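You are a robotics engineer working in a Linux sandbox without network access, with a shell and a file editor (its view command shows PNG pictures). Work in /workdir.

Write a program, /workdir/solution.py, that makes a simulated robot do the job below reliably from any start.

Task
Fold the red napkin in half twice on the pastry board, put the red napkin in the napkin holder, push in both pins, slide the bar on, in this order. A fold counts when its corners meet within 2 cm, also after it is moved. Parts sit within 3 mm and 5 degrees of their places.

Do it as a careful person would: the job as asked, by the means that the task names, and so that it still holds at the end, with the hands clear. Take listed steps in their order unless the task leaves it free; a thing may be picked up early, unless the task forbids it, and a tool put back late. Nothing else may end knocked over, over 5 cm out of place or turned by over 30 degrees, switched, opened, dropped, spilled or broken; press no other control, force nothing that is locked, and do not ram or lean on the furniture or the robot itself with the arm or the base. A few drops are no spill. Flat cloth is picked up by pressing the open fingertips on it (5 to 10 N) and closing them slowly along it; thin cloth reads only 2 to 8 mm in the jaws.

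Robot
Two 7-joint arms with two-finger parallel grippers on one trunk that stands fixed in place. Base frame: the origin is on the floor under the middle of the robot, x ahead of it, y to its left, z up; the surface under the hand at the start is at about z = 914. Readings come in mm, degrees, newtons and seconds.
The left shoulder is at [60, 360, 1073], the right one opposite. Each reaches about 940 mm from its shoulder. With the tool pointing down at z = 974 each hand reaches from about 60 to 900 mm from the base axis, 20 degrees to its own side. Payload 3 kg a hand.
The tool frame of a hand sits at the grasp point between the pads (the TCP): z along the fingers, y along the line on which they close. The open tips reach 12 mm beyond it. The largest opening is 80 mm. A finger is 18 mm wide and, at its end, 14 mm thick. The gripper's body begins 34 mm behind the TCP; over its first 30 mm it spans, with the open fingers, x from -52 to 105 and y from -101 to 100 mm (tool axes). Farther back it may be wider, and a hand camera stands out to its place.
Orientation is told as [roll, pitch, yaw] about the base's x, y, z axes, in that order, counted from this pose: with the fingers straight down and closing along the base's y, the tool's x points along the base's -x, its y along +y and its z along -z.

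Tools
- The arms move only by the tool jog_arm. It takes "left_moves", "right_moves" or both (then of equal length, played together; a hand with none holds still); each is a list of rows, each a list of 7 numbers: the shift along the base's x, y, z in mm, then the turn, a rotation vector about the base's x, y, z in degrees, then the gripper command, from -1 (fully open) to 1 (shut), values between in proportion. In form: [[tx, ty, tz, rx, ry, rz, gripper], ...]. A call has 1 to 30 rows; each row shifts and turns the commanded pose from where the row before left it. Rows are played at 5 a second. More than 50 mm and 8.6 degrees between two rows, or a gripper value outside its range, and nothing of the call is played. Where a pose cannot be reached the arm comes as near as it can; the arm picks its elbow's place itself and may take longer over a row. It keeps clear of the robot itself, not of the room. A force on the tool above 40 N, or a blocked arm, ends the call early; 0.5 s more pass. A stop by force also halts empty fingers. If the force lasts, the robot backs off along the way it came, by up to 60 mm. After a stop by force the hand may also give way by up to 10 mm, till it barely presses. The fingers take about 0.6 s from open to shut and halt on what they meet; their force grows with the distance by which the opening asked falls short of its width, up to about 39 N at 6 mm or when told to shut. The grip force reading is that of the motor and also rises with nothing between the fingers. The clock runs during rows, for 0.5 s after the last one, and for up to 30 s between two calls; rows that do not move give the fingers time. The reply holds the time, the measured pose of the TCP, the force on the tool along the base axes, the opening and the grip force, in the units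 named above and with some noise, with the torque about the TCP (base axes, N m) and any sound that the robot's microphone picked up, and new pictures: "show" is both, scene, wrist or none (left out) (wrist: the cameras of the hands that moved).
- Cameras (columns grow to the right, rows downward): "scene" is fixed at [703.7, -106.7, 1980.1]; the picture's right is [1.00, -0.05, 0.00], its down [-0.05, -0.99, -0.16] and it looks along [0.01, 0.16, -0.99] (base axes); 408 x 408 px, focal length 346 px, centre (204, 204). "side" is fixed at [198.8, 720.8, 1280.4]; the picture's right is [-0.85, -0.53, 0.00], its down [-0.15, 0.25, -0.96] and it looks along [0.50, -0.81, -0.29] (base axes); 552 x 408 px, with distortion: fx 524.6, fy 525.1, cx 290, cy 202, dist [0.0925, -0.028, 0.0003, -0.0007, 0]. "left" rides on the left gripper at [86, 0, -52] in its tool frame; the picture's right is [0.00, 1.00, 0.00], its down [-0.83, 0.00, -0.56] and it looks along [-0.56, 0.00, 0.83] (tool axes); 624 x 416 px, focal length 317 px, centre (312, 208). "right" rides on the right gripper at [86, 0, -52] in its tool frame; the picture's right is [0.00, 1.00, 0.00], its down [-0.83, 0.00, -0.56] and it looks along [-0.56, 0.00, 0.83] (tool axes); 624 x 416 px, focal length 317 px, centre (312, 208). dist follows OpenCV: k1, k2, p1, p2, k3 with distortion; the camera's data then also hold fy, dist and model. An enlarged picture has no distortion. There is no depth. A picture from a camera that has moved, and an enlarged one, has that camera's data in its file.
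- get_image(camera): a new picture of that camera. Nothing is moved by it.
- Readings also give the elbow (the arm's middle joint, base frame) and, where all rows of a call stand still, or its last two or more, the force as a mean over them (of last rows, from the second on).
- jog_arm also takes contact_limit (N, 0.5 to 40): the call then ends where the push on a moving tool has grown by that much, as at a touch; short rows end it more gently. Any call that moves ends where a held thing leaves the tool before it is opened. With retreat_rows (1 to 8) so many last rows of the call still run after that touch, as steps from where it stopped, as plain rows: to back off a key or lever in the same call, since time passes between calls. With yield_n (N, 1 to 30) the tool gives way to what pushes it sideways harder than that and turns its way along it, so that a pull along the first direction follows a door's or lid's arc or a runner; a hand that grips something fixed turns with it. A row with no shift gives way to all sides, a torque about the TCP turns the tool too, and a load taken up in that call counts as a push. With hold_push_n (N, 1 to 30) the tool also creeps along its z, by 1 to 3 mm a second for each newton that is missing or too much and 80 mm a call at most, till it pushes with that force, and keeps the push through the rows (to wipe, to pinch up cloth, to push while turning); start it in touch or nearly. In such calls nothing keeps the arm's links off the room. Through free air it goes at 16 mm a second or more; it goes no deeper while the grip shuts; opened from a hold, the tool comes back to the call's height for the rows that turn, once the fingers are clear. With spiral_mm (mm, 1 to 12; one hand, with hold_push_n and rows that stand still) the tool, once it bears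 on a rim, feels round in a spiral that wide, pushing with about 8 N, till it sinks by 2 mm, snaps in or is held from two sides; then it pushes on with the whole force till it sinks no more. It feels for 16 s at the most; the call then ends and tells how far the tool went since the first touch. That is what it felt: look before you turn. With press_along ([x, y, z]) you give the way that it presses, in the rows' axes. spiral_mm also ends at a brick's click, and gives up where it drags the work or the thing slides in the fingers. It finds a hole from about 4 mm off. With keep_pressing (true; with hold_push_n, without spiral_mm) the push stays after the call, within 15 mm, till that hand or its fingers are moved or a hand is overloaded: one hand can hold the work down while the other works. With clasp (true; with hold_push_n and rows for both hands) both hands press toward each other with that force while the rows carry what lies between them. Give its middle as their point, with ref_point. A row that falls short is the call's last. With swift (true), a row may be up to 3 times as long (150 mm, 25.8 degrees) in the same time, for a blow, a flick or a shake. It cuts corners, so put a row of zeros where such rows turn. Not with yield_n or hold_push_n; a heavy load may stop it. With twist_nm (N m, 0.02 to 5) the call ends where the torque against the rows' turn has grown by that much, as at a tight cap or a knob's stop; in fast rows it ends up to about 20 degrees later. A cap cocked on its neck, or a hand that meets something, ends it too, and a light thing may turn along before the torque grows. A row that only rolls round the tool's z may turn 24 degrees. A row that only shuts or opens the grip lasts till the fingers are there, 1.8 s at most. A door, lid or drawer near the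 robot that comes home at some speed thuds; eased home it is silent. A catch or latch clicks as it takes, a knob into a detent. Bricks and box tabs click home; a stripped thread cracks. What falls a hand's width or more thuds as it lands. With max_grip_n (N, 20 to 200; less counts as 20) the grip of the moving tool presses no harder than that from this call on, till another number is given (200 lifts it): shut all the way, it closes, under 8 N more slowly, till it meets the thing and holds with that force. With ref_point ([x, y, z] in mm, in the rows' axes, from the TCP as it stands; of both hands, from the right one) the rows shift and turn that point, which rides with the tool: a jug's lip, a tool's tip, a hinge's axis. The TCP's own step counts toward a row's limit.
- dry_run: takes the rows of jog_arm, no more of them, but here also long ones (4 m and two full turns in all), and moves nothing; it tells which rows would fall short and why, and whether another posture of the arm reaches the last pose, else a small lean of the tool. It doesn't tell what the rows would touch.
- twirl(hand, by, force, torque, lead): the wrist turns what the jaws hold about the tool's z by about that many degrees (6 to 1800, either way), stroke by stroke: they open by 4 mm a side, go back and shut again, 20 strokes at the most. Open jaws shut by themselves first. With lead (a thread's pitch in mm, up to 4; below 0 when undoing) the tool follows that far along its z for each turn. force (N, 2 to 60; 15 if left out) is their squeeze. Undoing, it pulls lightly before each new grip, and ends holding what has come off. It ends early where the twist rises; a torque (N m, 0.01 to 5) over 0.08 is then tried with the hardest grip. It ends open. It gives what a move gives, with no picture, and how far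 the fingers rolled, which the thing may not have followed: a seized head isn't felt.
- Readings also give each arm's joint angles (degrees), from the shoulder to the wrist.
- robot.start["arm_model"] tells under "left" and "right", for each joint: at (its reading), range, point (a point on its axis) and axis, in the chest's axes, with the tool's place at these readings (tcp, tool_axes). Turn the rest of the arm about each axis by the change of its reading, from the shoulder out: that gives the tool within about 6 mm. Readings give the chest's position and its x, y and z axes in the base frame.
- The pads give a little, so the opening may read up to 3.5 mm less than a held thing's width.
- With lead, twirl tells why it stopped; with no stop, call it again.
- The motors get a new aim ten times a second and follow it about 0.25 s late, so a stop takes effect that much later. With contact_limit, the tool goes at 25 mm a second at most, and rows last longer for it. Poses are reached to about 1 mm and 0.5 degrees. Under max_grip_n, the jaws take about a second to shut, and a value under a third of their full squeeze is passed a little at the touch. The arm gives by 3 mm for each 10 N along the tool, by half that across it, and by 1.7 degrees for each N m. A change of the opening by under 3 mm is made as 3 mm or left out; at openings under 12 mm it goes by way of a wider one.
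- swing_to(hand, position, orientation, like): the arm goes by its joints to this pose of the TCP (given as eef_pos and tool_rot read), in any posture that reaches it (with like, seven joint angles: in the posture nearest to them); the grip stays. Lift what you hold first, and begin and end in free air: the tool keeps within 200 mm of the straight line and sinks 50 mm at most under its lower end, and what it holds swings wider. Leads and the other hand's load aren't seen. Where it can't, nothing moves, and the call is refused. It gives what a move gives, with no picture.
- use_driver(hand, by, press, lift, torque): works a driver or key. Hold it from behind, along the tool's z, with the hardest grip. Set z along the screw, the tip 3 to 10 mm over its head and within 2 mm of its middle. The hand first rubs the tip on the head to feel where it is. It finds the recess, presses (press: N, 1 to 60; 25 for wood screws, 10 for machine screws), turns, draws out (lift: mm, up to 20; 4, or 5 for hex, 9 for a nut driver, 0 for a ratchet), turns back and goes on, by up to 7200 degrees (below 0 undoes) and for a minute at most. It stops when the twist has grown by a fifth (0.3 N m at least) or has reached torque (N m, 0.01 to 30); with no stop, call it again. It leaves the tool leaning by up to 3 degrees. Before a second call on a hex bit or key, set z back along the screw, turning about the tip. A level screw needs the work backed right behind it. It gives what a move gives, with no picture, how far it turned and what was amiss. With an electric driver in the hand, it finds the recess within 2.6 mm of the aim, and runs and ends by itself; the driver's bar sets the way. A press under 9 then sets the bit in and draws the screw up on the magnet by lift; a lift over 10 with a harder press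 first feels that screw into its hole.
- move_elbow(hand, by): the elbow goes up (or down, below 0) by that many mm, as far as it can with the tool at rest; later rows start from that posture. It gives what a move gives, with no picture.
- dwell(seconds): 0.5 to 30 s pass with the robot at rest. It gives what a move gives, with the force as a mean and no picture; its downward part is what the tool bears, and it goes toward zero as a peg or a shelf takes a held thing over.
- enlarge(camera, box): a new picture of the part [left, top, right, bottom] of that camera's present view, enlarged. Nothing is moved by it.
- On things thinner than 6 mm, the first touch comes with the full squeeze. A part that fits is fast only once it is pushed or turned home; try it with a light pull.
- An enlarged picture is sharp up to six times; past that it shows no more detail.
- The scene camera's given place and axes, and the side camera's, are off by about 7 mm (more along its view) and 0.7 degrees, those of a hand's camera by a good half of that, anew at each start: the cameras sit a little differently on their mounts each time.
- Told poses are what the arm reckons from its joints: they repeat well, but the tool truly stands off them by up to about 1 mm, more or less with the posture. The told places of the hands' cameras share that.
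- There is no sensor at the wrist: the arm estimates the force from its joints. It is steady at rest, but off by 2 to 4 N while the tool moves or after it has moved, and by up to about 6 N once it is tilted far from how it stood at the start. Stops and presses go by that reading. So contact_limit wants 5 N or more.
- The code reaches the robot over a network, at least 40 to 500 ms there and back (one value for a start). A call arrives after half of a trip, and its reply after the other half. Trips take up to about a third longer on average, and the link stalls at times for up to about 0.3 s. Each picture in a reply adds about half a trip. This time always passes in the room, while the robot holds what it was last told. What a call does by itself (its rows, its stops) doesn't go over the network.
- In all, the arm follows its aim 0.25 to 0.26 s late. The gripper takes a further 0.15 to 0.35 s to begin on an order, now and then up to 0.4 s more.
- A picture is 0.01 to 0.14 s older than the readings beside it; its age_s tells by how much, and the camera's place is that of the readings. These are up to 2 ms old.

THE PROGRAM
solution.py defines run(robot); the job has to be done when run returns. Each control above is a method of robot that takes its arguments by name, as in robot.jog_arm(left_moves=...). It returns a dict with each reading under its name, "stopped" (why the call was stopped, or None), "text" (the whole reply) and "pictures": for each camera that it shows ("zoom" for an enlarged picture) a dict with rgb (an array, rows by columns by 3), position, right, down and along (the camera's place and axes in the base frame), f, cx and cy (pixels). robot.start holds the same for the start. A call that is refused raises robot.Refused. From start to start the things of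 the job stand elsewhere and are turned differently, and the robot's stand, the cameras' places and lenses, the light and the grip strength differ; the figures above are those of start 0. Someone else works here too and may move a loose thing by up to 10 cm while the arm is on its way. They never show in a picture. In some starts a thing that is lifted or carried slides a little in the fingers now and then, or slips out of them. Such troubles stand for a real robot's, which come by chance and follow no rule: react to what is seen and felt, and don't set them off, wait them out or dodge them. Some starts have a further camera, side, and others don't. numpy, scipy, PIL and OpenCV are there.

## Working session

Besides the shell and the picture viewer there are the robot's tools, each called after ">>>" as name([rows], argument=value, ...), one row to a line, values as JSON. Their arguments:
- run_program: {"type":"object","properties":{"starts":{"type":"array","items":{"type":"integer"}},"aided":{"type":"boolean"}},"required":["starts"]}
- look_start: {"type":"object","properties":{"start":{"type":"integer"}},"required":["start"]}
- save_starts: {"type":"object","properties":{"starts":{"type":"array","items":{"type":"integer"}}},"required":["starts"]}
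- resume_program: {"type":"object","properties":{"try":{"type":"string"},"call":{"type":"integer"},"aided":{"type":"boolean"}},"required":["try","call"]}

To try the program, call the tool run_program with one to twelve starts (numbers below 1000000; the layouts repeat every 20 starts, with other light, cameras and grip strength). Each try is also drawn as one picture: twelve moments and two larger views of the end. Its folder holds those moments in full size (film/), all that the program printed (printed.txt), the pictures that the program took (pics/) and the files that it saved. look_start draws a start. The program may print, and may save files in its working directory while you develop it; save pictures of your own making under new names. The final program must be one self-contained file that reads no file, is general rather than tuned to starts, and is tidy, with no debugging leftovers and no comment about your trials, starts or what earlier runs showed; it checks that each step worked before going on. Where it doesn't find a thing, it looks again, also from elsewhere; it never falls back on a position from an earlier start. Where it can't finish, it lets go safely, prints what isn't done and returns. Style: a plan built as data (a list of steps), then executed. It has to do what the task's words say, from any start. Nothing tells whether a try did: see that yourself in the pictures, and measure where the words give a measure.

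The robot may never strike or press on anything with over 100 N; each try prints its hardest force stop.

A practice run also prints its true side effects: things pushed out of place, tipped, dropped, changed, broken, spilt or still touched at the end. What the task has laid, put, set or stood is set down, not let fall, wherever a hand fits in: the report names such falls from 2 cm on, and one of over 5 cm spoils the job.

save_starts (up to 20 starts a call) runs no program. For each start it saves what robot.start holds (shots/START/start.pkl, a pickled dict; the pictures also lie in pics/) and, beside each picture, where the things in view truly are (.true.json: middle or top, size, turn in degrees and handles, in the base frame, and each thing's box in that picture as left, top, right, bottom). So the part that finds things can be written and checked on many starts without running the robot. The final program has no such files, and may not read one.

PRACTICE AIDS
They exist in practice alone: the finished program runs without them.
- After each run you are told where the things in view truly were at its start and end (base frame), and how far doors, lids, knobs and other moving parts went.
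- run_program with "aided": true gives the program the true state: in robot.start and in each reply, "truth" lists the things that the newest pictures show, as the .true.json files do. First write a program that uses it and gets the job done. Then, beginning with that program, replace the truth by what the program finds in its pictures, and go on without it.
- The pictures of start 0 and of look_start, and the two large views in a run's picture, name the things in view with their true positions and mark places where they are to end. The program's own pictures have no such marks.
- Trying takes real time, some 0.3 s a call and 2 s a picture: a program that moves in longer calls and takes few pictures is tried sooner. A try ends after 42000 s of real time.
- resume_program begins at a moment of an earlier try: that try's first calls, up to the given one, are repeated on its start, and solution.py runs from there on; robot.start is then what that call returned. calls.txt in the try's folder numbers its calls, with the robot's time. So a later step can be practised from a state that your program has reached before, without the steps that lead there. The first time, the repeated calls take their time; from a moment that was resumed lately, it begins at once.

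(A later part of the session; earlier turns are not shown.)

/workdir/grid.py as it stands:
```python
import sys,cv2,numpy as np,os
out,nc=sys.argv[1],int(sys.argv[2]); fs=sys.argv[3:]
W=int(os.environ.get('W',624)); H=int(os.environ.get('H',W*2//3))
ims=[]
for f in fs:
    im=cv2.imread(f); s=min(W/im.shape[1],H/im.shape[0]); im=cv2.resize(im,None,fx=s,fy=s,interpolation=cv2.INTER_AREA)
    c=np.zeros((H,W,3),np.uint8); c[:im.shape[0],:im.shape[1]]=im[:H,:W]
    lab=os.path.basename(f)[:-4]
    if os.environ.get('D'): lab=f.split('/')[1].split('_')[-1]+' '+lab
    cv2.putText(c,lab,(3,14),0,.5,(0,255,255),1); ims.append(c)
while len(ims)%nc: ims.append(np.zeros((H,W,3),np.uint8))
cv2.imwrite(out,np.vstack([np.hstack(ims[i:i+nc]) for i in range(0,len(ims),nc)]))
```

>>> run_program(starts=[20,21,24,27,29,37], aided=true)

```text
start 20: the program crashed; ended at 0 s after 2 calls; force stops 0; side effects: none; picture: runs/014_start20/film.png
truly, at the start (base frame, mm): red napkin middle [755.0, 17.0, 927.0], its own corners [[606.0, 157.0, 915.0], [612.0, -124.0, 915.0], [905.0, -128.0, 927.0], [900.0, 166.0, 927.0]], 97% lying open; pastry board top [809.0, 14.0, 926.0], turned -89.0 degrees; napkin holder top [690.0, -300.0, 922.0], turned 0.0 degrees; weight bar middle [666.0, 314.0, 923.0], turned -3.0 degrees; brass pin middle [647.0, 370.0, 946.0], turned -92.0 degrees; brass pin middle [697.0, 368.0, 946.0], turned -92.0 degrees; napkin holder middle [690.0, -300.0, 927.0], turned 0.0 degrees; bottle stopper middle [661.0, 253.0, 924.0], turned -174.0 degrees; pin block middle [672.0, 369.0, 924.0], turned -2.0 degrees; pastry board middle [809.0, 14.0, 920.0], turned -89.0 degrees; cutlery drawer middle [736.0, -255.0, 786.0], slid to 0.0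 (shut 0.0, open 380.0)
truly, at the end (base frame, mm): red napkin middle [755.0, 17.0, 927.0], its own corners [[606.0, 157.0, 915.0], [612.0, -124.0, 915.0], [905.0, -128.0, 927.0], [900.0, 166.0, 927.0]], 97% lying open; pastry board top [809.0, 14.0, 926.0], turned -89.0 degrees; napkin holder top [690.0, -300.0, 922.0], turned 0.0 degrees; weight bar middle [666.0, 314.0, 923.0], turned -3.0 degrees; brass pin middle [647.0, 370.0, 946.0], turned -92.0 degrees; brass pin middle [697.0, 368.0, 946.0], turned -92.0 degrees; napkin holder middle [690.0, -300.0, 927.0], turned 0.0 degrees; bottle stopper middle [661.0, 253.0, 924.0], turned -174.0 degrees; pin block middle [672.0, 369.0, 924.0], turned -2.0 degrees; pastry board middle [809.0, 14.0, 920.0], turned -89.0 degrees; cutlery drawer middle [736.0, -255.0, 786.0], slid to 0.0 (shut 0.0, open 380.0)
truly, parts that move: cutlery drawer slides from 0 (shut) to 380 (open) mm: 0 at the start, 0 to 0 on the way, 0 at the end
, *pose) for h in HANDS})
    ~~~~~~~~~~~~~^^^^^^^^^^^^^^^^^^^^^^^^^^^^^^^^^^^^^^^^
  File "solution.py", line 206, in move
    if not self.attempt(goals, step, **options):
           ~~~~~~~~~~~~^^^^^^^^^^^^^^^^^^^^^^^^
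  File "solution.py", line 203, in attempt
    return self.play(paths, **options)
           ~~~~~~~~~^^^^^^^^^^^^^^^^^^
  File "solution.py", line 181, in play
    self.reply = self.robot.jog_arm(**moves, **options)
                 ~~~~~~~~~~~~~~~~~~^^^^^^^^^^^^^^^^^^^^
  File "solution.py", line 1126, in call
    s.n += 1; t = time.time(); L = getattr(s.r, name)(**k)
                                   ~~~~~~~~~~~~~~~~~~^^^^^
    return self._answer()
           ~~~~~~~~~~~~^^
Refused: -1.0025 is not a number from -1 to 1

During handling of the above exception, another exception occurred:

Traceback (most recent call last):
  File "solution.py", line 1186, in run
    _run(Spy(robot)); log('END real', round(time.time() - t0))
    ~~~~^^^^^^^^^^^^
  File "solution.py", line 1086, in run
    if not carry_out(job, step):
           ~~~~~~~~~^^^^^^^^^^^
  File "solution.py", line 1174, in carry_out
    return _carry(job, step._replace(actions=[_wrap(a) for a in step.actions]))
  File "solution.py", line 1079, in carry_out
    back_off(job)
    ~~~~~~~~^^^^^
  File "solution.py", line 1067, in back_off
    arms.jaws([hand], max(arms.opening[hand], 40))
    ~~~~~~~~~^^^^^^^^^^^^^^^^^^^^^^^^^^^^^^^^^^^^^
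  File "solution.py", line 214, in jaws
    self.play({h: [self.aim[h]] * rows for h in hands})
    ~~~~~~~~~^^^^^^^^^^^^^^^^^^^^^^^^^^^^^^^^^^^^^^^^^^
  File "solution.py", line 181, in play
    self.reply = self.robot.jog_arm(**moves, **options)
                 ~~~~~~~~~~~~~~~~~~^^^^^^^^^^^^^^^^^^^^
  File "solution.py", line 1126, in call
    s.n += 1; t = time.time(); L = getattr(s.r, name)(**k)
                                   ~~~~~~~~~~~~~~~~~~^^^^^
Refused: -1.0025 is not a number from -1 to 1

start 21: the program ran to its end; ended at 375 s after 236 calls; force stops 0; side effects: none; picture: runs/014_start21/film.png
truly, at the start (base frame, mm): red napkin middle [717.0, -50.0, 925.0], its own corners [[574.0, 98.0, 915.0], [568.0, -184.0, 915.0], [860.0, -201.0, 927.0], [869.0, 93.0, 927.0]], 97% lying open; pastry board top [807.0, -32.0, 926.0], turned -87.0 degrees; napkin holder top [690.0, -350.0, 922.0], turned 0.0 degrees; weight bar middle [697.0, 270.0, 923.0], turned 7.0 degrees; brass pin middle [674.0, 371.0, 946.0], turned -110.0 degrees; brass pin middle [721.0, 354.0, 946.0], turned -110.0 degrees; bottle stopper middle [661.0, 203.0, 924.0], turned -174.0 degrees; pin block middle [697.0, 363.0, 924.0], turned -20.0 degrees; napkin holder middle [690.0, -350.0, 927.0], turned 0.0 degrees; pastry board middle [807.0, -32.0, 920.0], turned -87.0 degrees; towel drawer middle [737.0, 122.0, 787.0], slid to 0.0 (shut 0.0, open 380.0); cutlery drawer middle [736.0, -305.0, 786.0], slid to 0.0 (shut 0.0, open 380.0)
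truly, at the end (base frame, mm): red napkin middle [712.0, -328.0, 925.0], its own corners [[780.0, -259.0, 936.0], [774.0, -265.0, 923.0], [778.0, -256.0, 923.0], [772.0, -263.0, 942.0]], 26% lying open; pastry board top [808.0, -32.0, 926.0], turned -87.0 degrees; napkin holder top [690.0, -350.0, 922.0], turned 0.0 degrees; weight bar middle [691.0, -351.0, 949.0], turned 0.0 degrees; brass pin middle [574.0, -351.0, 950.0], turned -105.0 degrees; brass pin middle [806.0, -350.0, 950.0], turned -105.0 degrees; napkin holder middle [690.0, -350.0, 927.0], turned 0.0 degrees; pin block middle [694.0, 363.0, 924.0], turned -21.0 degrees; bottle stopper middle [661.0, 203.0, 924.0], turned -174.0 degrees; pastry board middle [808.0, -32.0, 920.0], turned -87.0 degrees; tea towel middle [960.0, 451.0, 917.0], its own corners [[793.0, 565.0, 915.0], [795.0, 561.0, 917.0], [802.0, 562.0, 918.0], [807.0, 562.0, 920.0]], 27% lying open
truly, parts that move: towel drawer slides from 0 (shut) to 380 (open) mm: 0 at the start, 0 to 0 on the way, 0 at the end; cutlery drawer slides from 0 (shut) to 380 (open) mm: 0 at the start, 0 to 0 on the way, 0 at the end; wrap drawer slides from 0 (shut) to 380 (open) mm: 0 at the start, 0 to 0 on the way, 0 at the end
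Done.

start 24: the program ran to its end; ended at 367 s after 223 calls; force stops 0; side effects: none; picture: runs/014_start24/film.png
truly, at the start (base frame, mm): red napkin middle [714.0, 8.0, 928.0], its own corners [[561.0, 148.0, 927.0], [568.0, -133.0, 927.0], [864.0, -136.0, 926.0], [859.0, 158.0, 927.0]], 98% lying open; pastry board top [716.0, 43.0, 926.0], turned -91.0 degrees; napkin holder top [690.0, -300.0, 922.0], turned 0.0 degrees; weight bar middle [689.0, 304.0, 923.0], turned 2.0 degrees; brass pin middle [613.0, 409.0, 946.0], turned -127.0 degrees; brass pin middle [654.0, 379.0, 946.0], turned -127.0 degrees; pin block middle [634.0, 394.0, 924.0], turned -37.0 degrees; bottle stopper middle [661.0, 253.0, 924.0], turned -174.0 degrees; napkin holder middle [690.0, -300.0, 927.0], turned 0.0 degrees; pastry board middle [716.0, 43.0, 920.0], turned -91.0 degrees; towel drawer middle [737.0, 172.0, 787.0], slid to 0.0 (shut 0.0, open 380.0)
truly, at the end (base frame, mm): red napkin middle [724.0, -287.0, 926.0], its own corners [[794.0, -219.0, 930.0], [792.0, -224.0, 923.0], [787.0, -210.0, 923.0], [790.0, -221.0, 930.0]], 25% lying open; pastry board top [718.0, 44.0, 926.0], turned -91.0 degrees; napkin holder top [690.0, -300.0, 922.0], turned 0.0 degrees; weight bar middle [613.0, 41.0, 935.0], turned -91.0 degrees; brass pin middle [574.0, -300.0, 950.0], turned -130.0 degrees; brass pin middle [806.0, -300.0, 950.0], turned -135.0 degrees; pin block middle [635.0, 393.0, 924.0], turned -37.0 degrees; pastry board middle [718.0, 44.0, 920.0], turned -91.0 degrees; bottle stopper middle [661.0, 253.0, 924.0], turned -174.0 degrees; towel drawer middle [737.0, 172.0, 787.0], slid to 0.0 (shut 0.0, open 380.0); napkin holder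 middle [690.0, -300.0, 927.0], turned 0.0 degrees; wrap drawer middle [740.0, 527.0, 789.0], slid to 0.0 (shut 0.0, open 380.0); cutlery drawer middle [736.0, -255.0, 786.0], slid to 0.0 (shut 0.0, open 380.0); tea towel middle [960.0, 501.0, 917.0], its own corners [[793.0, 615.0, 915.0], [795.0, 611.0, 917.0], [802.0, 612.0, 918.0], [807.0, 612.0, 920.0]], 27% lying open
truly, parts that move: towel drawer slides from 0 (shut) to 380 (open) mm: 0 at the start, 0 to 0 on the way, 0 at the end; cutlery drawer slides from 0 (shut) to 380 (open) mm: 0 at the start, 0 to 0 on the way, 0 at the end; wrap drawer slides from 0 (shut) to 380 (open) mm: 0 at the start, 0 to 0 on the way, 0 at the end
slide the bar on: the bar is not in view
Not done: slide the bar on; take the hands away

start 27: the program ran to its end; ended at 350 s after 236 calls; force stops 0; side effects: none; picture: runs/014_start27/film.png
truly, at the start (base frame, mm): red napkin middle [752.0, -31.0, 927.0], its own corners [[602.0, 110.0, 920.0], [606.0, -171.0, 927.0], [902.0, -176.0, 927.0], [898.0, 118.0, 927.0]], 98% lying open; pastry board top [784.0, -22.0, 926.0], turned -93.0 degrees; napkin holder top [690.0, -350.0, 922.0], turned 0.0 degrees; weight bar middle [572.0, 313.0, 923.0], turned 88.0 degrees; brass pin middle [673.0, 274.0, 946.0], turned -74.0 degrees; brass pin middle [721.0, 288.0, 946.0], turned -74.0 degrees; bottle stopper middle [661.0, 203.0, 924.0], turned -174.0 degrees; pin block middle [697.0, 281.0, 924.0], turned 16.0 degrees; napkin holder middle [690.0, -350.0, 927.0], turned 0.0 degrees
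truly, at the end (base frame, mm): red napkin middle [710.0, -355.0, 926.0], its own corners [[794.0, -336.0, 931.0], [787.0, -273.0, 932.0], [793.0, -266.0, 923.0], [658.0, -324.0, 933.0]], 29% lying open; pastry board top [786.0, -22.0, 926.0], turned -94.0 degrees; napkin holder top [690.0, -350.0, 922.0], turned 0.0 degrees; weight bar middle [677.0, -15.0, 935.0], turned 87.0 degrees; brass pin middle [806.0, -349.0, 950.0], turned -75.0 degrees; brass pin middle [574.0, -350.0, 950.0], turned -75.0 degrees; pastry board middle [786.0, -22.0, 920.0], turned -94.0 degrees; pin block middle [692.0, 281.0, 924.0], turned 16.0 degrees; bottle stopper middle [661.0, 203.0, 924.0], turned -174.0 degrees; towel drawer middle [737.0, 122.0, 787.0], slid to 0.0 (shut 0.0, open 380.0); napkin holder middle [690.0, -350.0, 927.0], turned 0.0 degrees; wrap drawer middle [740.0, 477.0, 789.0], slid to 0.0 (shut 0.0, open 380.0); cutlery drawer middle [736.0, -305.0, 786.0], slid to 0.0 (shut 0.0, open 380.0); tea towel middle [960.0, 451.0, 917.0], its own corners [[793.0, 565.0, 915.0], [795.0, 561.0, 917.0], [802.0, 562.0, 918.0], [807.0, 562.0, 920.0]], 27% lying open
truly, parts that move: cutlery drawer slides from 0 (shut) to 380 (open) mm: 0 at the start, 0 to 0 on the way, 0 at the end; towel drawer slides from 0 (shut) to 380 (open) mm: 0 at the start, 0 to 0 on the way, 0 at the end; wrap drawer slides from 0 (shut) to 380 (open) mm: 0 at the start, 0 to 0 on the way, 0 at the end
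slide the bar on: the bar's outline is not clear
Not done: slide the bar on; take the hands away

start 29: the program crashed; ended at 0 s after 2 calls; force stops 0; side effects: none; picture: runs/014_start29/film.png
truly, at the start (base frame, mm): red napkin middle [746.0, 9.0, 928.0], its own corners [[603.0, 159.0, 927.0], [591.0, -122.0, 927.0], [887.0, -144.0, 927.0], [901.0, 149.0, 926.0]], 98% lying open; pastry board top [714.0, 13.0, 926.0], turned -91.0 degrees; napkin holder top [690.0, -300.0, 922.0], turned 0.0 degrees; weight bar middle [822.0, 307.0, 923.0], turned 4.0 degrees; brass pin middle [677.0, 406.0, 946.0], turned -117.0 degrees; brass pin middle [722.0, 383.0, 946.0], turned -117.0 degrees; bottle stopper middle [661.0, 253.0, 924.0], turned -174.0 degrees; pin block middle [699.0, 394.0, 924.0], turned -27.0 degrees; napkin holder middle [690.0, -300.0, 927.0], turned 0.0 degrees; pastry board middle [714.0, 13.0, 920.0], turned -91.0 degrees
truly, at the end (base frame, mm): red napkin middle [746.0, 9.0, 928.0], its own corners [[603.0, 159.0, 927.0], [591.0, -122.0, 927.0], [887.0, -144.0, 927.0], [901.0, 149.0, 926.0]], 98% lying open; pastry board top [714.0, 13.0, 926.0], turned -91.0 degrees; napkin holder top [690.0, -300.0, 922.0], turned 0.0 degrees; weight bar middle [822.0, 307.0, 923.0], turned 4.0 degrees; brass pin middle [677.0, 406.0, 946.0], turned -117.0 degrees; brass pin middle [722.0, 383.0, 946.0], turned -117.0 degrees; bottle stopper middle [661.0, 253.0, 924.0], turned -174.0 degrees; pin block middle [699.0, 394.0, 924.0], turned -27.0 degrees; napkin holder middle [690.0, -300.0, 927.0], turned 0.0 degrees; pastry board middle [714.0, 13.0, 920.0], turned -91.0 degrees
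, *pose) for h in HANDS})
    ~~~~~~~~~~~~~^^^^^^^^^^^^^^^^^^^^^^^^^^^^^^^^^^^^^^^^
  File "solution.py", line 206, in move
    if not self.attempt(goals, step, **options):
           ~~~~~~~~~~~~^^^^^^^^^^^^^^^^^^^^^^^^
  File "solution.py", line 203, in attempt
    return self.play(paths, **options)
           ~~~~~~~~~^^^^^^^^^^^^^^^^^^
  File "solution.py", line 181, in play
    self.reply = self.robot.jog_arm(**moves, **options)
                 ~~~~~~~~~~~~~~~~~~^^^^^^^^^^^^^^^^^^^^
  File "solution.py", line 1126, in call
    s.n += 1; t = time.time(); L = getattr(s.r, name)(**k)
                                   ~~~~~~~~~~~~~~~~~~^^^^^
    return self._answer()
           ~~~~~~~~~~~~^^
Refused: -1.0025 is not a number from -1 to 1

During handling of the above exception, another exception occurred:

Traceback (most recent call last):
  File "solution.py", line 1186, in run
    _run(Spy(robot)); log('END real', round(time.time() - t0))
    ~~~~^^^^^^^^^^^^
  File "solution.py", line 1086, in run
    if not carry_out(job, step):
           ~~~~~~~~~^^^^^^^^^^^
  File "solution.py", line 1174, in carry_out
    return _carry(job, step._replace(actions=[_wrap(a) for a in step.actions]))
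  File "solution.py", line 1079, in carry_out
    back_off(job)
    ~~~~~~~~^^^^^
  File "solution.py", line 1067, in back_off
    arms.jaws([hand], max(arms.opening[hand], 40))
    ~~~~~~~~~^^^^^^^^^^^^^^^^^^^^^^^^^^^^^^^^^^^^^
  File "solution.py", line 214, in jaws
    self.play({h: [self.aim[h]] * rows for h in hands})
    ~~~~~~~~~^^^^^^^^^^^^^^^^^^^^^^^^^^^^^^^^^^^^^^^^^^
  File "solution.py", line 181, in play
    self.reply = self.robot.jog_arm(**moves, **options)
                 ~~~~~~~~~~~~~~~~~~^^^^^^^^^^^^^^^^^^^^
  File "solution.py", line 1126, in call
    s.n += 1; t = time.time(); L = getattr(s.r, name)(**k)
                                   ~~~~~~~~~~~~~~~~~~^^^^^
Refused: -1.0025 is not a number from -1 to 1

start 37: the program ran to its end; ended at 252 s after 182 calls; force stops 0; side effects: none; picture: runs/014_start37/film.png
truly, at the start (base frame, mm): red napkin middle [758.0, 42.0, 927.0], its own corners [[606.0, 182.0, 927.0], [612.0, -99.0, 927.0], [908.0, -103.0, 927.0], [904.0, 191.0, 927.0]], 98% lying open; pastry board top [742.0, 14.0, 926.0], turned -91.0 degrees; napkin holder top [690.0, -300.0, 922.0], turned 0.0 degrees; weight bar middle [728.0, 302.0, 923.0], turned 1.0 degrees; brass pin middle [608.0, 382.0, 946.0], turned -66.0 degrees; brass pin middle [654.0, 402.0, 946.0], turned -66.0 degrees; bottle stopper middle [661.0, 253.0, 924.0], turned -174.0 degrees; napkin holder middle [690.0, -300.0, 927.0], turned 0.0 degrees; pin block middle [631.0, 392.0, 924.0], turned 24.0 degrees; pastry board middle [742.0, 14.0, 920.0], turned -91.0 degrees
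truly, at the end (base frame, mm): red napkin middle [711.0, -302.0, 926.0], its own corners [[781.0, -234.0, 930.0], [778.0, -237.0, 928.0], [773.0, -222.0, 923.0], [775.0, -238.0, 937.0]], 26% lying open; pastry board top [751.0, 19.0, 926.0], turned -92.0 degrees; napkin holder top [690.0, -300.0, 922.0], turned 0.0 degrees; weight bar middle [728.0, 302.0, 923.0], turned 1.0 degrees; brass pin middle [693.0, -49.0, 930.0], turned -128.0 degrees; brass pin middle [652.0, 402.0, 946.0], turned -64.0 degrees; pastry board middle [751.0, 19.0, 920.0], turned -92.0 degrees; pin block middle [630.0, 392.0, 924.0], turned 24.0 degrees; bottle stopper middle [661.0, 253.0, 924.0], turned -174.0 degrees; napkin holder middle [690.0, -300.0, 927.0], turned 0.0 degrees; cutlery drawer middle [736.0, -255.0, 786.0], slid to 0.0 (shut 0.0, open 380.0); towel drawer middle [737.0, 172.0, 787.0], slid to 0.0 (shut 0.0, open 380.0); wrap drawer middle [740.0, 527.0, 789.0], slid to 0.0 (shut 0.0, open 380.0); tea towel middle [960.0, 501.0, 917.0], its own corners [[793.0, 615.0, 915.0], [795.0, 611.0, 917.0], [802.0, 612.0, 918.0], [807.0, 612.0, 920.0]], 27% lying open
truly, parts that move: cutlery drawer slides from 0 (shut) to 380 (open) mm: 0 at the start, 0 to 0 on the way, 0 at the end; towel drawer slides from 0 (shut) to 380 (open) mm: 0 at the start, 0 to 0 on the way, 0 at the end; wrap drawer slides from 0 (shut) to 380 (open) mm: 0 at the start, 0 to 0 on the way, 0 at the end
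push in the far pin: stopped in row 5 (right hand): the held thing left the tool; the commanded pose is now the measured one
Not done: push in the far pin; push in the near pin; slide the bar on; take the hands away
```

```bash
cd /workdir; for d in runs/014*; do echo == $d; grep -E "^(VARY|RES|FAIL|END)|>>" $d/log.txt | cut -c1-200; done
```

```text
== runs/014_start20
VARY 1.5
FAIL calibrate Refused('-1.0025 is not a number from -1 to 1') Traceback (most recent call last):
== runs/014_start21
VARY -2.5
RES fold_once 03 -4,-11,11 12 -31,8,16
RES smooth_corners 03 5,-3,3 12 -11,3,1
RES turn_strip 03 3,3,4 12 -5,-11,1
RES fold_again spread 32 -4,-3,14 -4,-10,1 0,0,0 -16,-26,11
RES smooth_top spread 20 4,2,9 -6,-13,0 0,0,0 -1,-8,15
RES carry_napkin spread 21 2,-2,12 -4,-9,0 0,0,0 -8,-4,19
RES centre_napkin spread 21 2,-3,13 -4,-9,0 0,0,0 -6,-7,19
   >> stopped in row 7 (right hand): the force on the tool changed by as much as was asked; the commanded pose now lies on the row's line, as far along as the tool got
   >> the right tool went since the first touch: [-2.0, -1.0, -18.1]
   >> stopped in row 2 (right hand): it sank and bears again, or is held from two sides; the commanded pose is now the measured one
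END real 2075
== runs/014_start24
VARY -2.5
RES fold_once 03 -11,-11,7 12 -31,14,11
RES smooth_corners 03 0,-4,2 12 -12,-1,8
RES turn_strip 03 5,-1,3 12 -1,-11,8
RES fold_again spread 20 2,-3,18 1,-10,2 0,0,0 -6,-13,14
RES smooth_top spread 11 7,-2,2 3,-11,0 0,0,0 1,-4,5
RES carry_napkin spread 15 11,-8,6 6,-14,0 0,0,0 6,-10,7
RES centre_napkin spread 15 7,-9,7 5,-14,0 0,0,0 3,-11,7
FAIL slide_bar_on Failed('the bar is not in view') 
END real 1930
== runs/014_start27
VARY -2.5
RES fold_once 03 -14,0,1 12 -18,15,10
RES smooth_corners 03 -6,5,1 12 -6,8,9
RES turn_strip 03 -4,-6,0 12 -9,-5,9
RES fold_again 03 151,77,-17 12 -11,-2,8
RES smooth_top 03 129,35,-20 12 -10,-1,6
RES carry_napkin 03 128,52,-16 12 -5,-4,13
RES centre_napkin 03 136,-12,-2 12 -6,-7,9
   >> stopped in row 6 (right hand): the force on the tool changed by as much as was asked; the commanded pose now lies on the row's line, as far along as the tool got
   >> the right tool went since the first touch: [-0.9, -0.3, -17.1]
   >> stopped in row 2 (right hand): it sank and bears again, or is held from two sides; the commanded pose is now the measured one
FAIL slide_bar_on Failed("the bar's outline is not clear") 
END real 1969
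== runs/014_start29
VARY 1.5
FAIL calibrate Refused('-1.0025 is not a number from -1 to 1') Traceback (most recent call last):
== runs/014_start37
VARY -2.5
RES fold_once 03 -4,-10,11 12 -38,10,13
RES smooth_corners 03 1,-5,3 12 -17,-2,14
RES turn_strip 03 6,-1,5 12 -1,-17,14
RES fold_again spread 31 6,-8,15 1,-13,9 0,0,0 -8,-27,14
RES smooth_top spread 15 5,-3,6 2,-10,3 0,0,0 -1,-8,13
RES carry_napkin spread 21 8,-11,7 5,-14,5 0,0,0 2,-15,14
RES centre_napkin spread 21 8,-12,7 5,-15,5 0,0,0 2,-16,14
   >> stopped in row 5 (right hand): the held thing left the tool; the commanded pose is now the measured one
FAIL insert_pin Failed('stopped in row 5 (right hand): the held thing left the tool; the commanded pose is now the measured one') 
END real 1624
```

```bash
cd /workdir && D=1 W=312 H=230 python3 grid.py v/g.png 5 $(for s in 21 24 27 37; do for n in smooth_corners fold_again smooth_top carry_napkin; do echo runs/014_start$s/s_$n.png; done; ls runs/014_start$s/v*centre_napkin*.png | tail -1; done); sed -n '/ACT fold_once/,/ACT smooth_corners/p' runs/014_start37/log.txt | cut -c1-190
```

```text
ACT fold_once
  #22 t=29.9/6 | l 621.9,151,993.7 r1,-0,-137 F-1.5,1.3,1.8 g43.8 | r 616.2,-113.8,994 r-1,0,134 F1.6,0,0.8 g44.3  
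      T red napkin 619,176,927 606,-121,927 903,-133,927 913,162,927 top 930.0 open 1.0
    view v023_fold_once_l
    = napkin_corner [620.1, 177.9, 928.0]
    view v024_fold_once_r
    = napkin_corner [606.9, -120.9, 928.0]
  #25 t=32.2/4 | l 629.8,167.4,944.1 r1,-0,-136 F-1.3,1.3,0.1 g43.8 | r 617.4,-110.4,944.3 r-1,-0,134 F1,-0.1,0.8 g44.3  
  #26 t=33.5/6 | l 629.8,167.4,939 r1,-0,-136 F-1.2,1.1,7.1 g43.8 | r 618,-110.3,938.8 r-1,0,134 F0.3,-1.3,5.3 g44.4  
  #27 t=34.4/6 | r 618,-110.3,938.8 r-1,0,134 F-0.2,-1.6,7 g44.4  
  #28 t=35.7/11 | l 630,161.7,938.7 r1,0,-136 F0.6,5,8 g43.9 | r 619.2,-106.6,938.6 r-1,0,134 F2.1,-6.1,8.9 g44.5  
  #29 t=37.8/21 | l 629.5,159.2,939.3 r1,0,-137 F-0.2,-0.4,5.8 g1.7 | r 618.7,-102,939.2 r-2,0,134 F2.8,2.4,8.3 g2.0  
  #30 t=38.9/12 | l 629.3,160.2,953.9 r1,0,-136 F-0.7,-2,-0.2 g1.7 | r 617.6,-103.2,952.9 r-1,-0,133 F0.9,1.9,-0.7 g2.0  
  #31 t=41.2/22 | l 494.2,152,995.2 r1,0,-136 F0.8,-0.5,2.3 g1.7 | r 489.2,-110,995.7 r-1,-0,133 F1.4,1.4,-0.2 g2.0  
  #32 t=43.7/24 | l 622.3,148.6,1042.1 r1,-0,-83 F-0.6,1.5,1.9 g1.7 | r 617.3,-113.3,1041.4 r-0,0,80 F-0.4,-1.2,0.3 g2.0  
      T red napkin 622,154,1042 617,-116,1029 766,-129,927 732,165,927 top 1043.0 open 0.56
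    view v033_fold_once_l
    = napkin_corner [731.9, 166.9, 928.0]
      T red napkin 622,154,1042 616,-116,1029 766,-129,927 732,165,927 top 1043.0 open 0.56
    view v034_fold_once_r
    = napkin_corner [763.7, -131.4, 928.0]
  #35 t=46.6/21 | l 667.1,146.1,986.3 r0,-0,-54 F-1.7,0.8,1.3 g1.7 | r 678.6,-116.2,986 r-0,0,58 F0.9,-0.3,0 g2.0  
      T red napkin 663,151,987 677,-119,974 767,-129,927 732,165,927 top 988.0 open 0.56
    view v036_fold_once_l
    = napkin_corner [730.9, 166.2, 928.0]
    view v037_fold_once_r
    = napkin_corner [763.7, -131.7, 928.0]
  #38 t=49.2/18 | l 709.5,146.3,946.5 r0,-0,-43 F-1.9,0.5,-0.3 g1.7 | r 720.4,-115.4,946.3 r0,-0,47 F1.4,0.9,0.2 g2.0  
  #39 t=50.7/11 | l 709.3,147.7,946.5 r0,0,-43 F-2,1.2,-0.4 g49.6 | r 720.7,-115,946.1 r0,-0,48 F1.1,0.8,-0.3 g50.2  
  #40 t=52.0/3 | l 716.7,157.8,997.1 r0,0,-43 F-1.2,0.3,1.8 g49.6 | r 729.5,-124.8,996.2 r0,-0,48 F1.3,-0.6,0 g50.2  
      T red napkin 732,154,938 728,-119,940 766,-129,927 736,164,927 top 941.0 open 0.51
RES fold_once 03 -4,-10,11 12 -38,10,13
STEP smooth the first fold call 41
ACT smooth_corners
```

View /workdir/v/g.png

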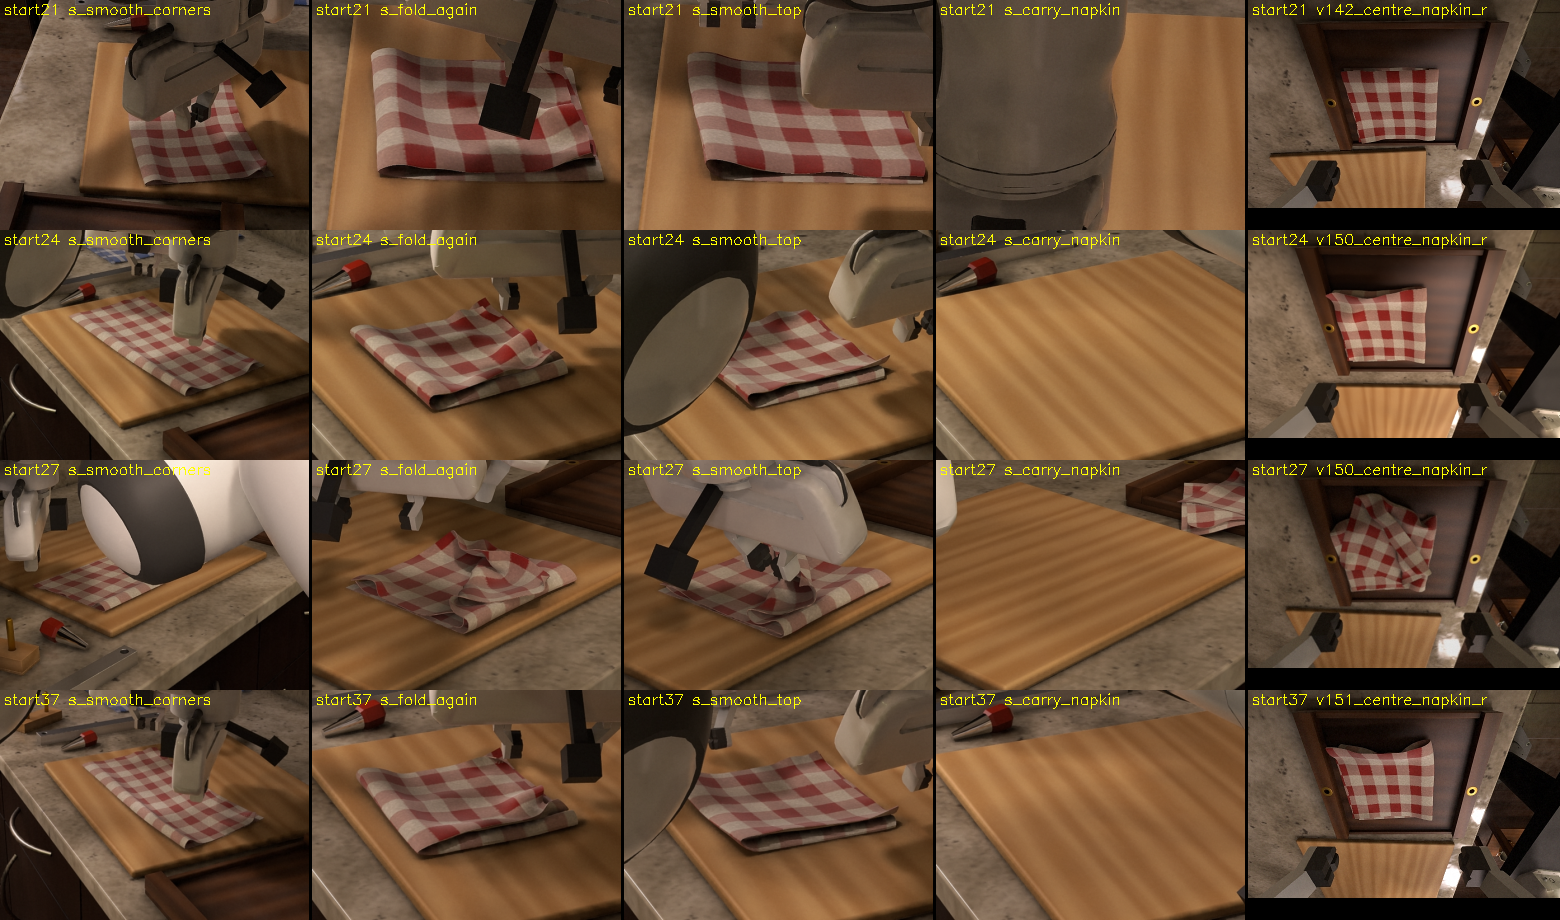

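```bash
cd /workdir && for s in 21 24 27; do echo == $s; sed -n '/ACT fold_once/,/ACT smooth_corners/p' runs/014_start$s/log.txt | grep "T red" | cut -c20-100; done; sed -n '/ACT fold_again/,/ACT smooth_top/p' runs/014_start27/log.txt | grep -v view | cut -c1-170 | head -32; echo; sed -n '/ACT centre_napkin/,/STEP/p' runs/014_start24/log.txt | grep -E "napkin_rect|find_holder"; sed -n '/ACT fetch_pin/,$p' runs/014_start37/log.txt | cut -c1-210
```

```text
== 21
638,108,927 656,-190,927 948,-171,927 934,119,927 top 937.0 open 0.98
665,92,1028 679,-169,1030 823,-176,927 777,116,927 top 1040.0 open 0.55
713,92,972 739,-169,975 823,-176,927 777,116,927 top 985.0 open 0.52
713,92,973 739,-169,975 823,-176,927 777,116,927 top 985.0 open 0.52
775,102,938 809,-168,943 840,-176,927 779,113,927 top 946.0 open 0.51
== 24
566,182,927 571,-115,927 862,-115,927 863,183,927 top 933.0 open 0.99
622,174,1029 618,-86,1029 760,-107,927 742,189,927 top 1041.0 open 0.56
671,170,973 678,-88,974 760,-107,927 742,189,927 top 985.0 open 0.56
671,170,973 677,-88,974 760,-107,927 742,189,927 top 985.0 open 0.56
732,178,934 729,-93,938 760,-107,927 743,189,927 top 941.0 open 0.51
== 27
637,133,927 623,-165,927 918,-174,927 931,114,927 top 937.0 open 0.99
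656,116,1044 641,-142,1032 770,-168,927 780,127,927 top 1052.0 open 0.56
703,116,988 692,-145,978 770,-168,927 780,127,927 top 988.0 open 0.54
702,115,988 692,-145,978 770,-168,927 780,127,927 top 988.0 open 0.55
766,129,928 752,-151,937 770,-166,927 780,129,927 top 938.0 open 0.5
ACT fold_again
  #71 t=99.5/5 | l 644.5,65.7,1012.2 r0,0,-136 F-1,0.8,0.4 g80.0 | r 623.1,-178,1013.5 r0,0,125 F-1.9,0.3,1 g80.0  
  #72 t=100.9/3 | l 652.8,54.7,992.5 r2,0,-140 F-0.6,-1.2,0.8 g48.0  
    = napkin_corner [640.3, 69.2, 928.0]
  #74 t=102.8/4 | l 649.4,58.6,943.1 r2,-0,-140 F-0.8,0.3,0.4 g48.0  
  #75 t=104.2/6 | l 649.7,58.8,938.6 r2,0,-140 F-3.1,0.8,7.2 g48.2  
  #76 t=106.5/22 | l 650.2,58.1,939.3 r2,-0,-140 F-0.3,-1.1,7 g1.8  
  #77 t=107.7/12 | l 649.2,58.7,953.5 r2,-0,-140 F0.3,0.7,0.3 g1.8  
  #78 t=109.5/16 | l 648.2,50.5,953.4 r0,-20,-106 F-2,0,-0.5 g1.8  
  #79 t=110.8/13 | r 643.4,-69.3,993 r-1,0,130 F-0.3,-0.3,0.3 g48.0  
      T red napkin 649,51,959 909,42,936 918,46,927 644,67,935 top 959.0 open 0.49
      T pastry board 785,-22,926 y-93.0
    = napkin_corner [609.9, -69.2, 928.0]
  #81 t=112.7/15 | r 622.4,-57,944.6 r-2,0,130 F-0.8,1.4,-2.1 g48.0  
  #82 t=114.1/13 | r 623,-57.7,939.2 r-2,0,130 F-3,0.3,6.2 g47.8  
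  #83 t=115.4/13 | r 624.1,-52.1,939 r-2,0,129 F-1.5,-0.2,5.3 g48.0  
  #84 t=117.2/19 | r 624.1,-50.6,939.9 r-2,-0,130 F0.1,2.5,5.6 g2.1  
  #85 t=118.3/13 | r 623,-51.4,953.6 r-2,-0,130 F-0.3,-0.1,-2.2 g2.1  
  #86 t=120.1/17 | r 623.5,-49.5,954.8 r-0,-20,95 F1.5,1.1,-1.2 g2.1  
  #87 t=122.5/26 | l 520.9,45.8,993.9 r-0,-20,-105 F-2.2,-0.5,-1 g1.8 | r 517.3,-56.4,994.7 r-0,-20,95 F1.2,0.2,0.2 g2.1  
  #88 t=125.2/31 | l 648.6,38,1042.8 r0,-20,-83 F-2.9,-0.3,0.4 g1.8 | r 644.2,-63.3,1043.2 r-0,-20,75 F0,0.1,0.7 g2.1  
      T red napkin 649,38,1049 768,39,936 779,41,927 587,-16,935 top 1049.0 open 0.3
      T pastry board 785,-22,926 y-94.0
    = napkin_corner [773.7, 41.9, 928.0]
      T red napkin 649,38,1048 768,39,936 779,41,927 587,-16,935 top 1049.0 open 0.3
    = napkin_corner [772.9, -105.4, 928.0]
  #91 t=128.0/22 | l 698.9,23.6,989.8 r-0,-20,-71 F-1.2,-0.2,1.7 g1.8 | r 696.7,-77.9,990 r-0,-20,67 F-1.2,0.2,-0.2 g2.1  
      T red napkin 700,23,995 768,39,936 779,41,927 599,-35,956 top 997.0 open 0.29
    = napkin_corner [773.8, 42.9, 928.0]
      T red napkin 700,23,995 768,39,936 779,41,927 598,-36,953 top 998.0 open 0.29
    = napkin_corner [773.9, -105.4, 928.0]
  #94 t=130.8/27 | l 739.7,22.4,951.8 r0,-20,-67 F-0.9,-0.3,0.1 g1.8 | r 737.2,-78.5,952.1 r-0,-20,64 F-1.4,1.5,0.8 g2.1  

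    = find_holder [690.5,-301.5 yaw 0.2 210x210]
    = napkin_rect [677.7,-301.4 yaw 0.8 179x205]
    = find_holder [690,-301 yaw 0.0 210x210]
    = napkin_rect [666.7,-296.2 yaw 2.0 223x194]
    = find_holder [690,-301.5 yaw 0.2 210x210]
    = napkin_rect [691.6,-302 yaw -0.1 208x206]
ACT fetch_pin
  #161 t=221.1/5 | l 699.1,420.6,1091.3 r0,0,-90 F1.4,1.1,-0.1 g80.0  
    view v162_fetch_pin_l
    = upright_pins [[653.7, 405.1, 934.0], [608.9, 384.6, 934.0]]
  #163 t=222.9/3 | l 608.1,385.7,1007.7 r0,-0,-90 F1.1,-0.4,0.6 g31.7  
    view v164_fetch_pin_l
    = upright_pins [[652.0, 405.3, 934.0], [607.8, 384.9, 934.0]]
  #165 t=224.7/4 | l 607.1,385.9,964.3 r-0,-0,-90 F-1.8,-0.9,2.2 g31.7  
  #166 t=227.0/7 | l 607,385.9,964.3 r-0,-0,-90 F-2.3,-1.4,2 g7.9  
  #167 t=228.5/5 | l 607.3,385.7,994 r-0,-0,-90 F-0.2,0.1,-0.2 g7.9  
  #168 t=232.1/13 | l 643.8,24.4,980.3 r-0,0,-90 F-0.5,1.1,0.4 g7.8  
  #169 t=234.0/7 | l 644.4,24.8,972.4 r-0,0,-90 F-2.9,0.4,5.3 g7.8 {'contact_limit': 7} 
  #170 t=235.9/6 | l 644.4,24.7,972.3 r-0,0,-90 F-2.1,-0.3,1.2 g31.8  
  #171 t=237.2/5 | l 644.3,24.3,1014.9 r-0,0,-90 F-0.7,2,-0.2 g31.8  
ACT insert_pin
  #172 t=239.7/7 | l 599.7,331.5,1090.9 r-0,-0,-90 F0.1,0.5,0 g31.8 | r 642.4,-76.9,1039.8 r0,-0,90 F0.5,0.3,-0.7 g79.8  
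  #173 t=241.4/5 | r 642.1,22,1013.4 r0,0,90 F0.2,-0.6,0 g31.9  
      T brass pin 644,21,954 y-69.0 t0; 652,402,946 y-64.0 t0; 
      T pin block 630,392,924 y24.0 t0; 
    view v174_insert_pin_r
    = upright_pins [[643.9, 21.8, 926.0]]
  #175 t=243.1/3 | r 642.3,20.4,970.6 r0,0,90 F1.9,-0.8,0.1 g31.9  
  #176 t=244.6/4 | r 642.3,20.3,970.7 r0,0,90 F1.9,-0.9,0 g7.8  
  #177 t=245.8/4 | r 641.8,20.3,993.2 r-0,0,90 F1.2,-1.1,-0.6 g7.8  
  #178 t=247.5/4 | r 703.8,-102,1000.1 r0,-0,90 F0.6,-0.2,-0.1 g0.0  stopped in row 5 (right hand): the held thing left the tool; the commanded pose is now the measured one
   >> stopped in row 5 (right hand): the held thing left the tool; the commanded pose is now the measured one
FAIL insert_pin Failed('stopped in row 5 (right hand): the held thing left the tool; the commanded pose is now the measured one') 
  #179 t=248.6/2 | l 599.6,330.8,1091.1 r-0,0,-90 F-1.2,0,0.4 g39.8  
  #180 t=249.5/2 | l 599.6,330.8,1091.1 r-0,0,-90 F-1.2,0,0.5 g39.8  
  #181 t=251.0/3 | r 703.8,-101.9,999.9 r0,0,90 F0.8,-0.5,-0.2 g40.0  
  #182 t=251.8/2 | r 704,-102.3,1029.5 r0,0,90 F0,-1.1,0.1 g40.0  
END real 1624
```

```bash
cd /workdir && sed -n '/ACT insert_pin/,$p' runs/014_start21/log.txt | grep -vE "T (red|bottle|pastry)|view" | cut -c1-150 | awk '/ACT fetch_pin/{skip=1} /ACT insert_pin/{skip=0} !skip'; tail -12 runs/014_start24/log.txt | cut -c1-150; D=1 W=520 python3 grid.py v/g.png 3 runs/014_start2{1,4,7}/v*slide_bar_on*.png
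```

```text
ACT insert_pin
  #161 t=241.4/7 | l 599.3,330.8,1087.9 r0,-0,-90 F-0.3,-0.7,-2 g31.6 | r 704.2,-136.2,1038.1 r0,0,90 F2.3,-0.1,1.9 g79.6  
  #162 t=243.2/4 | r 703.9,-36,1012.9 r0,0,90 F0.5,0.1,0.6 g32.2  
      T brass pin 671,372,946 y-112.0 t0; 701,-37,954 y-105.0 t0; 
      T pin block 695,362,924 y-22.0 t0; 
    = upright_pins [[699.9, -36.1, 926.0]]
  #164 t=245.0/4 | r 702.8,-36.4,969.3 r0,0,90 F0.8,1,1.2 g32.2  
  #165 t=246.4/4 | r 702.9,-36.5,969.4 r0,0,90 F1,1,1.1 g7.6  
  #166 t=247.8/6 | r 702.8,-36.3,991.6 r0,-0,90 F2.5,0.3,0.3 g7.6  
  #167 t=250.9/12 | r 807.9,-348.6,1011.4 r0,-0,90 F0.6,1.7,-0.1 g7.6  
      T brass pin 671,372,946 y-112.0 t0; 808,-350,996 y-105.0 t0; 
    = find_rings [[805.0, -348.0, 940.0], [809.0, -298.0, 940.0]]
    = find_rings [[804.8, -348.4, 940.0]]
  #169 t=252.5/4 | r 808.4,-348.6,988.6 r0,0,90 F-0.1,0.6,1.4 g7.6  
  #170 t=254.6/8 | r 807.9,-348.6,983.2 r0,0,90 F-0.3,1.1,1.6 g7.6 {'contact_limit': 7} stopped in row 7 (right hand): the force on the tool changed b
   >> stopped in row 7 (right hand): the force on the tool changed by as much as was asked; the commanded pose now lies on the row's line, as far alon
  #171 t=258.6/17 | r 806.1,-349.5,965.3 r-0,0,90 F1.2,0.2,1.9 g7.6 {'hold_push_n': 12, 'spiral_mm': 4} stopped in row 2 (right hand): it sank and bea
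   >> the right tool went since the first touch: [-2.0, -1.0, -18.1]
   >> stopped in row 2 (right hand): it sank and bears again, or is held from two sides; the commanded pose is now the measured one
  #172 t=259.9/4 | r 806,-349.4,965.2 r-0,0,90 F1.4,0.1,1 g31.6  
  #173 t=261.2/3 | r 805.9,-349.2,1004.9 r-0,-0,90 F1.4,1.2,0.1 g31.6  
ACT push_pin_home
  #174 t=262.6/2 | r 805.9,-349.2,1004.7 r-0,-0,90 F1.3,1.2,0.3 g0.0  
  #175 t=266.0/8 | r 807.4,-349.4,990.3 r-1,0,90 F0.8,0.6,13 g0.0 {'contact_limit': 24} 
  #176 t=266.9/4 | r 806.3,-348.9,1015 r-0,-0,90 F1.7,0.7,0.6 g0.0  
STEP push in the near pin call 176
ACT insert_pin
  #188 t=287.1/7 | l 599.9,331.2,1088.1 r0,-0,-90 F-0.3,1.2,-1.3 g31.6 | r 702.1,-137,1039.3 r-0,0,90 F0.4,0.6,0.3 g0.0  
  #189 t=288.6/4 | r 701.1,-36.2,1012.5 r-0,0,90 F1.3,0.5,1.9 g32.0  
      T brass pin 701,-36,954 y-105.0 t0; 806,-350,950 y-105.0 t0; 
      T pin block 694,363,924 y-21.0 t0; 
    = upright_pins [[700.1, -35.0, 926.0]]
  #191 t=291.2/4 | r 700.9,-34.9,970.3 r-0,0,90 F0.7,0.5,1.7 g32.0  
  #192 t=292.6/3 | r 700.9,-34.9,970.1 r-0,0,90 F0.7,0.3,1.7 g7.6  
  #193 t=293.9/5 | r 700.9,-34.8,991.9 r-0,0,90 F1.4,0.7,-0.7 g7.6  
  #194 t=297.0/13 | r 572.9,-348,1012.5 r0,-0,90 F1.3,2.1,1.8 g7.6  
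      T brass pin 573,-349,996 y-105.0 t0; 806,-350,950 y-105.0 t0; 
    = find_rings [[572.8, -348.4, 940.0], [573.8, -296.4, 940.0]]
    = find_rings [[573.0, -348.8, 940.0]]
  #196 t=298.7/4 | r 573.4,-348.4,989.5 r0,-0,90 F1.6,0.6,2.1 g7.6  
  #197 t=301.7/12 | r 573.6,-348.7,968.4 r0,-0,90 F1,1.1,0.4 g7.6 {'contact_limit': 7} 
  #198 t=303.0/5 | r 573.6,-348.7,968.5 r0,-0,90 F0.9,1.3,0.5 g31.6  
  #199 t=304.4/4 | r 573.3,-348.9,1008.2 r0,-0,90 F0.9,0.5,0.3 g31.6  
ACT push_pin_home
  #200 t=305.8/3 | r 573.4,-348.9,1008.1 r0,-0,90 F0.7,0.5,0.4 g0.0  
  #201 t=309.6/11 | r 575.7,-347.9,990.2 r-0,0,90 F-0.6,-0.1,20.4 g0.0 {'contact_limit': 24} 
  #202 t=310.5/4 | r 573.8,-348.8,1014 r0,-0,90 F-0.4,1.4,1.1 g0.0  
STEP slide the bar on call 202
ACT fetch_bar
  #203 t=312.1/5 | l 700.5,421.2,1088.3 r0,-0,-90 F-0.9,0.1,-0.2 g31.6  
      T brass pin 574,-350,950 y-105.0 t0; 806,-350,950 y-105.0 t0; 
  #205 t=314.3/5 | l 620,471.3,1107.5 r0,-0,-90 F0.8,0,-1.2 g31.6  
  #207 t=316.9/6 | l 790.3,400.7,1108.4 r0,-0,-90 F-1.2,1.7,-0.5 g31.6  
  #209 t=320.5/8 | l 640,331,1107.7 r0,-0,-20 F-0.1,0.9,-1.5 g31.6  
    = find_bar [695.5,271 yaw 6.5 254x22]
  #211 t=323.6/8 | l 691.4,302.5,1027.7 r0,-0,-84 F-1.2,-0.2,-1.6 g31.6  
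    = find_bar [696,271.5 yaw 6.7 254x22]
  #213 t=327.8/8 | l 695.8,272.9,962.1 r0,0,7 F-1.6,0.7,-0.3 g31.6  
  #214 t=329.1/3 | l 695.4,273.1,927.4 r0,0,7 F-1.1,-0.1,-0.3 g31.6  
  #215 t=330.5/4 | l 695.2,273.4,927.3 r0,0,7 F-1.1,0.3,-0.6 g21.8  
  #216 t=331.9/5 | l 695.7,273.9,960.6 r0,0,7 F-0.5,1.5,-3.9 g21.8  
  #217 t=335.1/12 | l 699.9,-33.9,961.2 r0,-0,-87 F0.2,0.2,-3.4 g21.8  
  #218 t=336.2/3 | l 700,-33.8,946.6 r0,-0,-87 F-0.8,0.5,-3.2 g21.8  
  #219 t=338.1/5 | l 700.5,-34.2,939.2 r0,-0,-87 F-1.8,0.8,1.4 g21.8 {'contact_limit': 7} 
  #220 t=339.9/4 | l 700.4,-34.2,939.2 r0,-0,-87 F-1.8,0.9,0.1 g31.8  
  #221 t=341.3/3 | l 700.1,-34.2,981.9 r0,-0,-87 F-0.5,0,-1.7 g31.8  
ACT slide_bar_on
  #222 t=344.8/7 | l 599,332.7,1088.1 r0,-0,-90 F-0.9,0.1,-1.3 g31.8 | r 701.5,-156.8,1039.6 r0,0,50 F1.5,0.3,0.3 g32.0  
  #223 t=347.0/4 | r 662,-37.1,1007.3 r-0,0,0 F0.8,0.3,0.4 g32.0  
      T weight bar 700,-36,935 y-87.0 t0; 
    = find_bar [699,-35 yaw -86.5 254x22]
    = bar_on_wood [699.5,-34.4 yaw -86.7 254x22]
  #225 t=351.6/9 | r 699.5,-34.8,973.7 r0,0,93 F0.4,-0.3,0.4 g32.0  
  #226 t=352.9/3 | r 699.7,-34.6,939.2 r0,0,93 F-0.1,-0.3,2.3 g32.0  
  #227 t=354.2/4 | r 699.7,-34.7,939.3 r0,0,93 F-0.2,-0.5,2.7 g21.8  
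  #228 t=355.4/4 | r 699.8,-34.5,960.6 r0,0,93 F0.1,0.4,-1.8 g21.8  
  #229 t=358.7/15 | r 689.2,-388.4,1002.9 r0,-0,90 F1.5,1.5,-0.7 g21.8  
      T weight bar 689,-390,999 y-90.0 t0; 
    = upright_pins [[805.1, -348.6, 940.0], [575.0, -351.9, 940.0]]
  #231 t=362.4/13 | r 689.9,-350.7,1002.5 r-0,0,-179 F1,-0.9,-1.6 g21.8  
  #232 t=363.3/4 | r 690.2,-350.7,996 r0,0,-179 F0.9,0.6,-0.4 g21.8  
  #233 t=368.6/26 | r 690.1,-350.8,953.2 r0,0,-179 F0,-0.2,5.2 g21.8 {'contact_limit': 9} 
  #234 t=370.2/8 | r 690.1,-350.8,953.3 r-0,0,-179 F1.7,-0.3,2 g31.8  
  #235 t=371.7/5 | r 689.9,-350.7,1010.3 r-0,0,-179 F1.6,0.2,1 g31.8  
STEP take the hands away call 235
ACT stand_clear
  #236 t=374.9/6 | l 599.3,332.3,1087.8 r0,-0,-90 F-1.3,0,-0.3 g80.0 | r 600.3,-330.4,1086.9 r-0,-0,90 F1,1.5,-0.4 g79.6  
END real 2075
ACT slide_bar_on
  #217 t=358.7/5 | l 601.5,330.8,1088.5 r-0,-0,-90 F0.1,-0.5,0.9 g32.0 | r 612.4,-77.1,1038.4 r0,0,50 F0.2,0.6,-0.3 g32.0  
  #218 t=361.1/8 | r 572.1,43.9,1006.3 r0,0,0 F0.4,2.3,0.9 g32.0  
      T weight bar 613,41,935 y-91.0 t0; 
    view v219_slide_bar_on_r
    ? find_bar FAILED the bar is not in view
FAIL slide_bar_on Failed('the bar is not in view') 
  #220 t=363.5/4 | l 601,330.3,1088.5 r-0,-0,-90 F0.5,-1.2,0.3 g39.8  
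  #221 t=364.6/2 | l 601,330.3,1088.5 r-0,-0,-90 F0.5,-1.2,0.3 g39.8  
  #222 t=365.9/3 | r 572.1,43.2,1006.3 r0,0,0 F0.4,2.3,1 g40.2  
  #223 t=366.9/2 | r 572.2,43.1,1028.2 r0,0,0 F0.8,-1.2,-0.3 g40.2  
END real 1930
```

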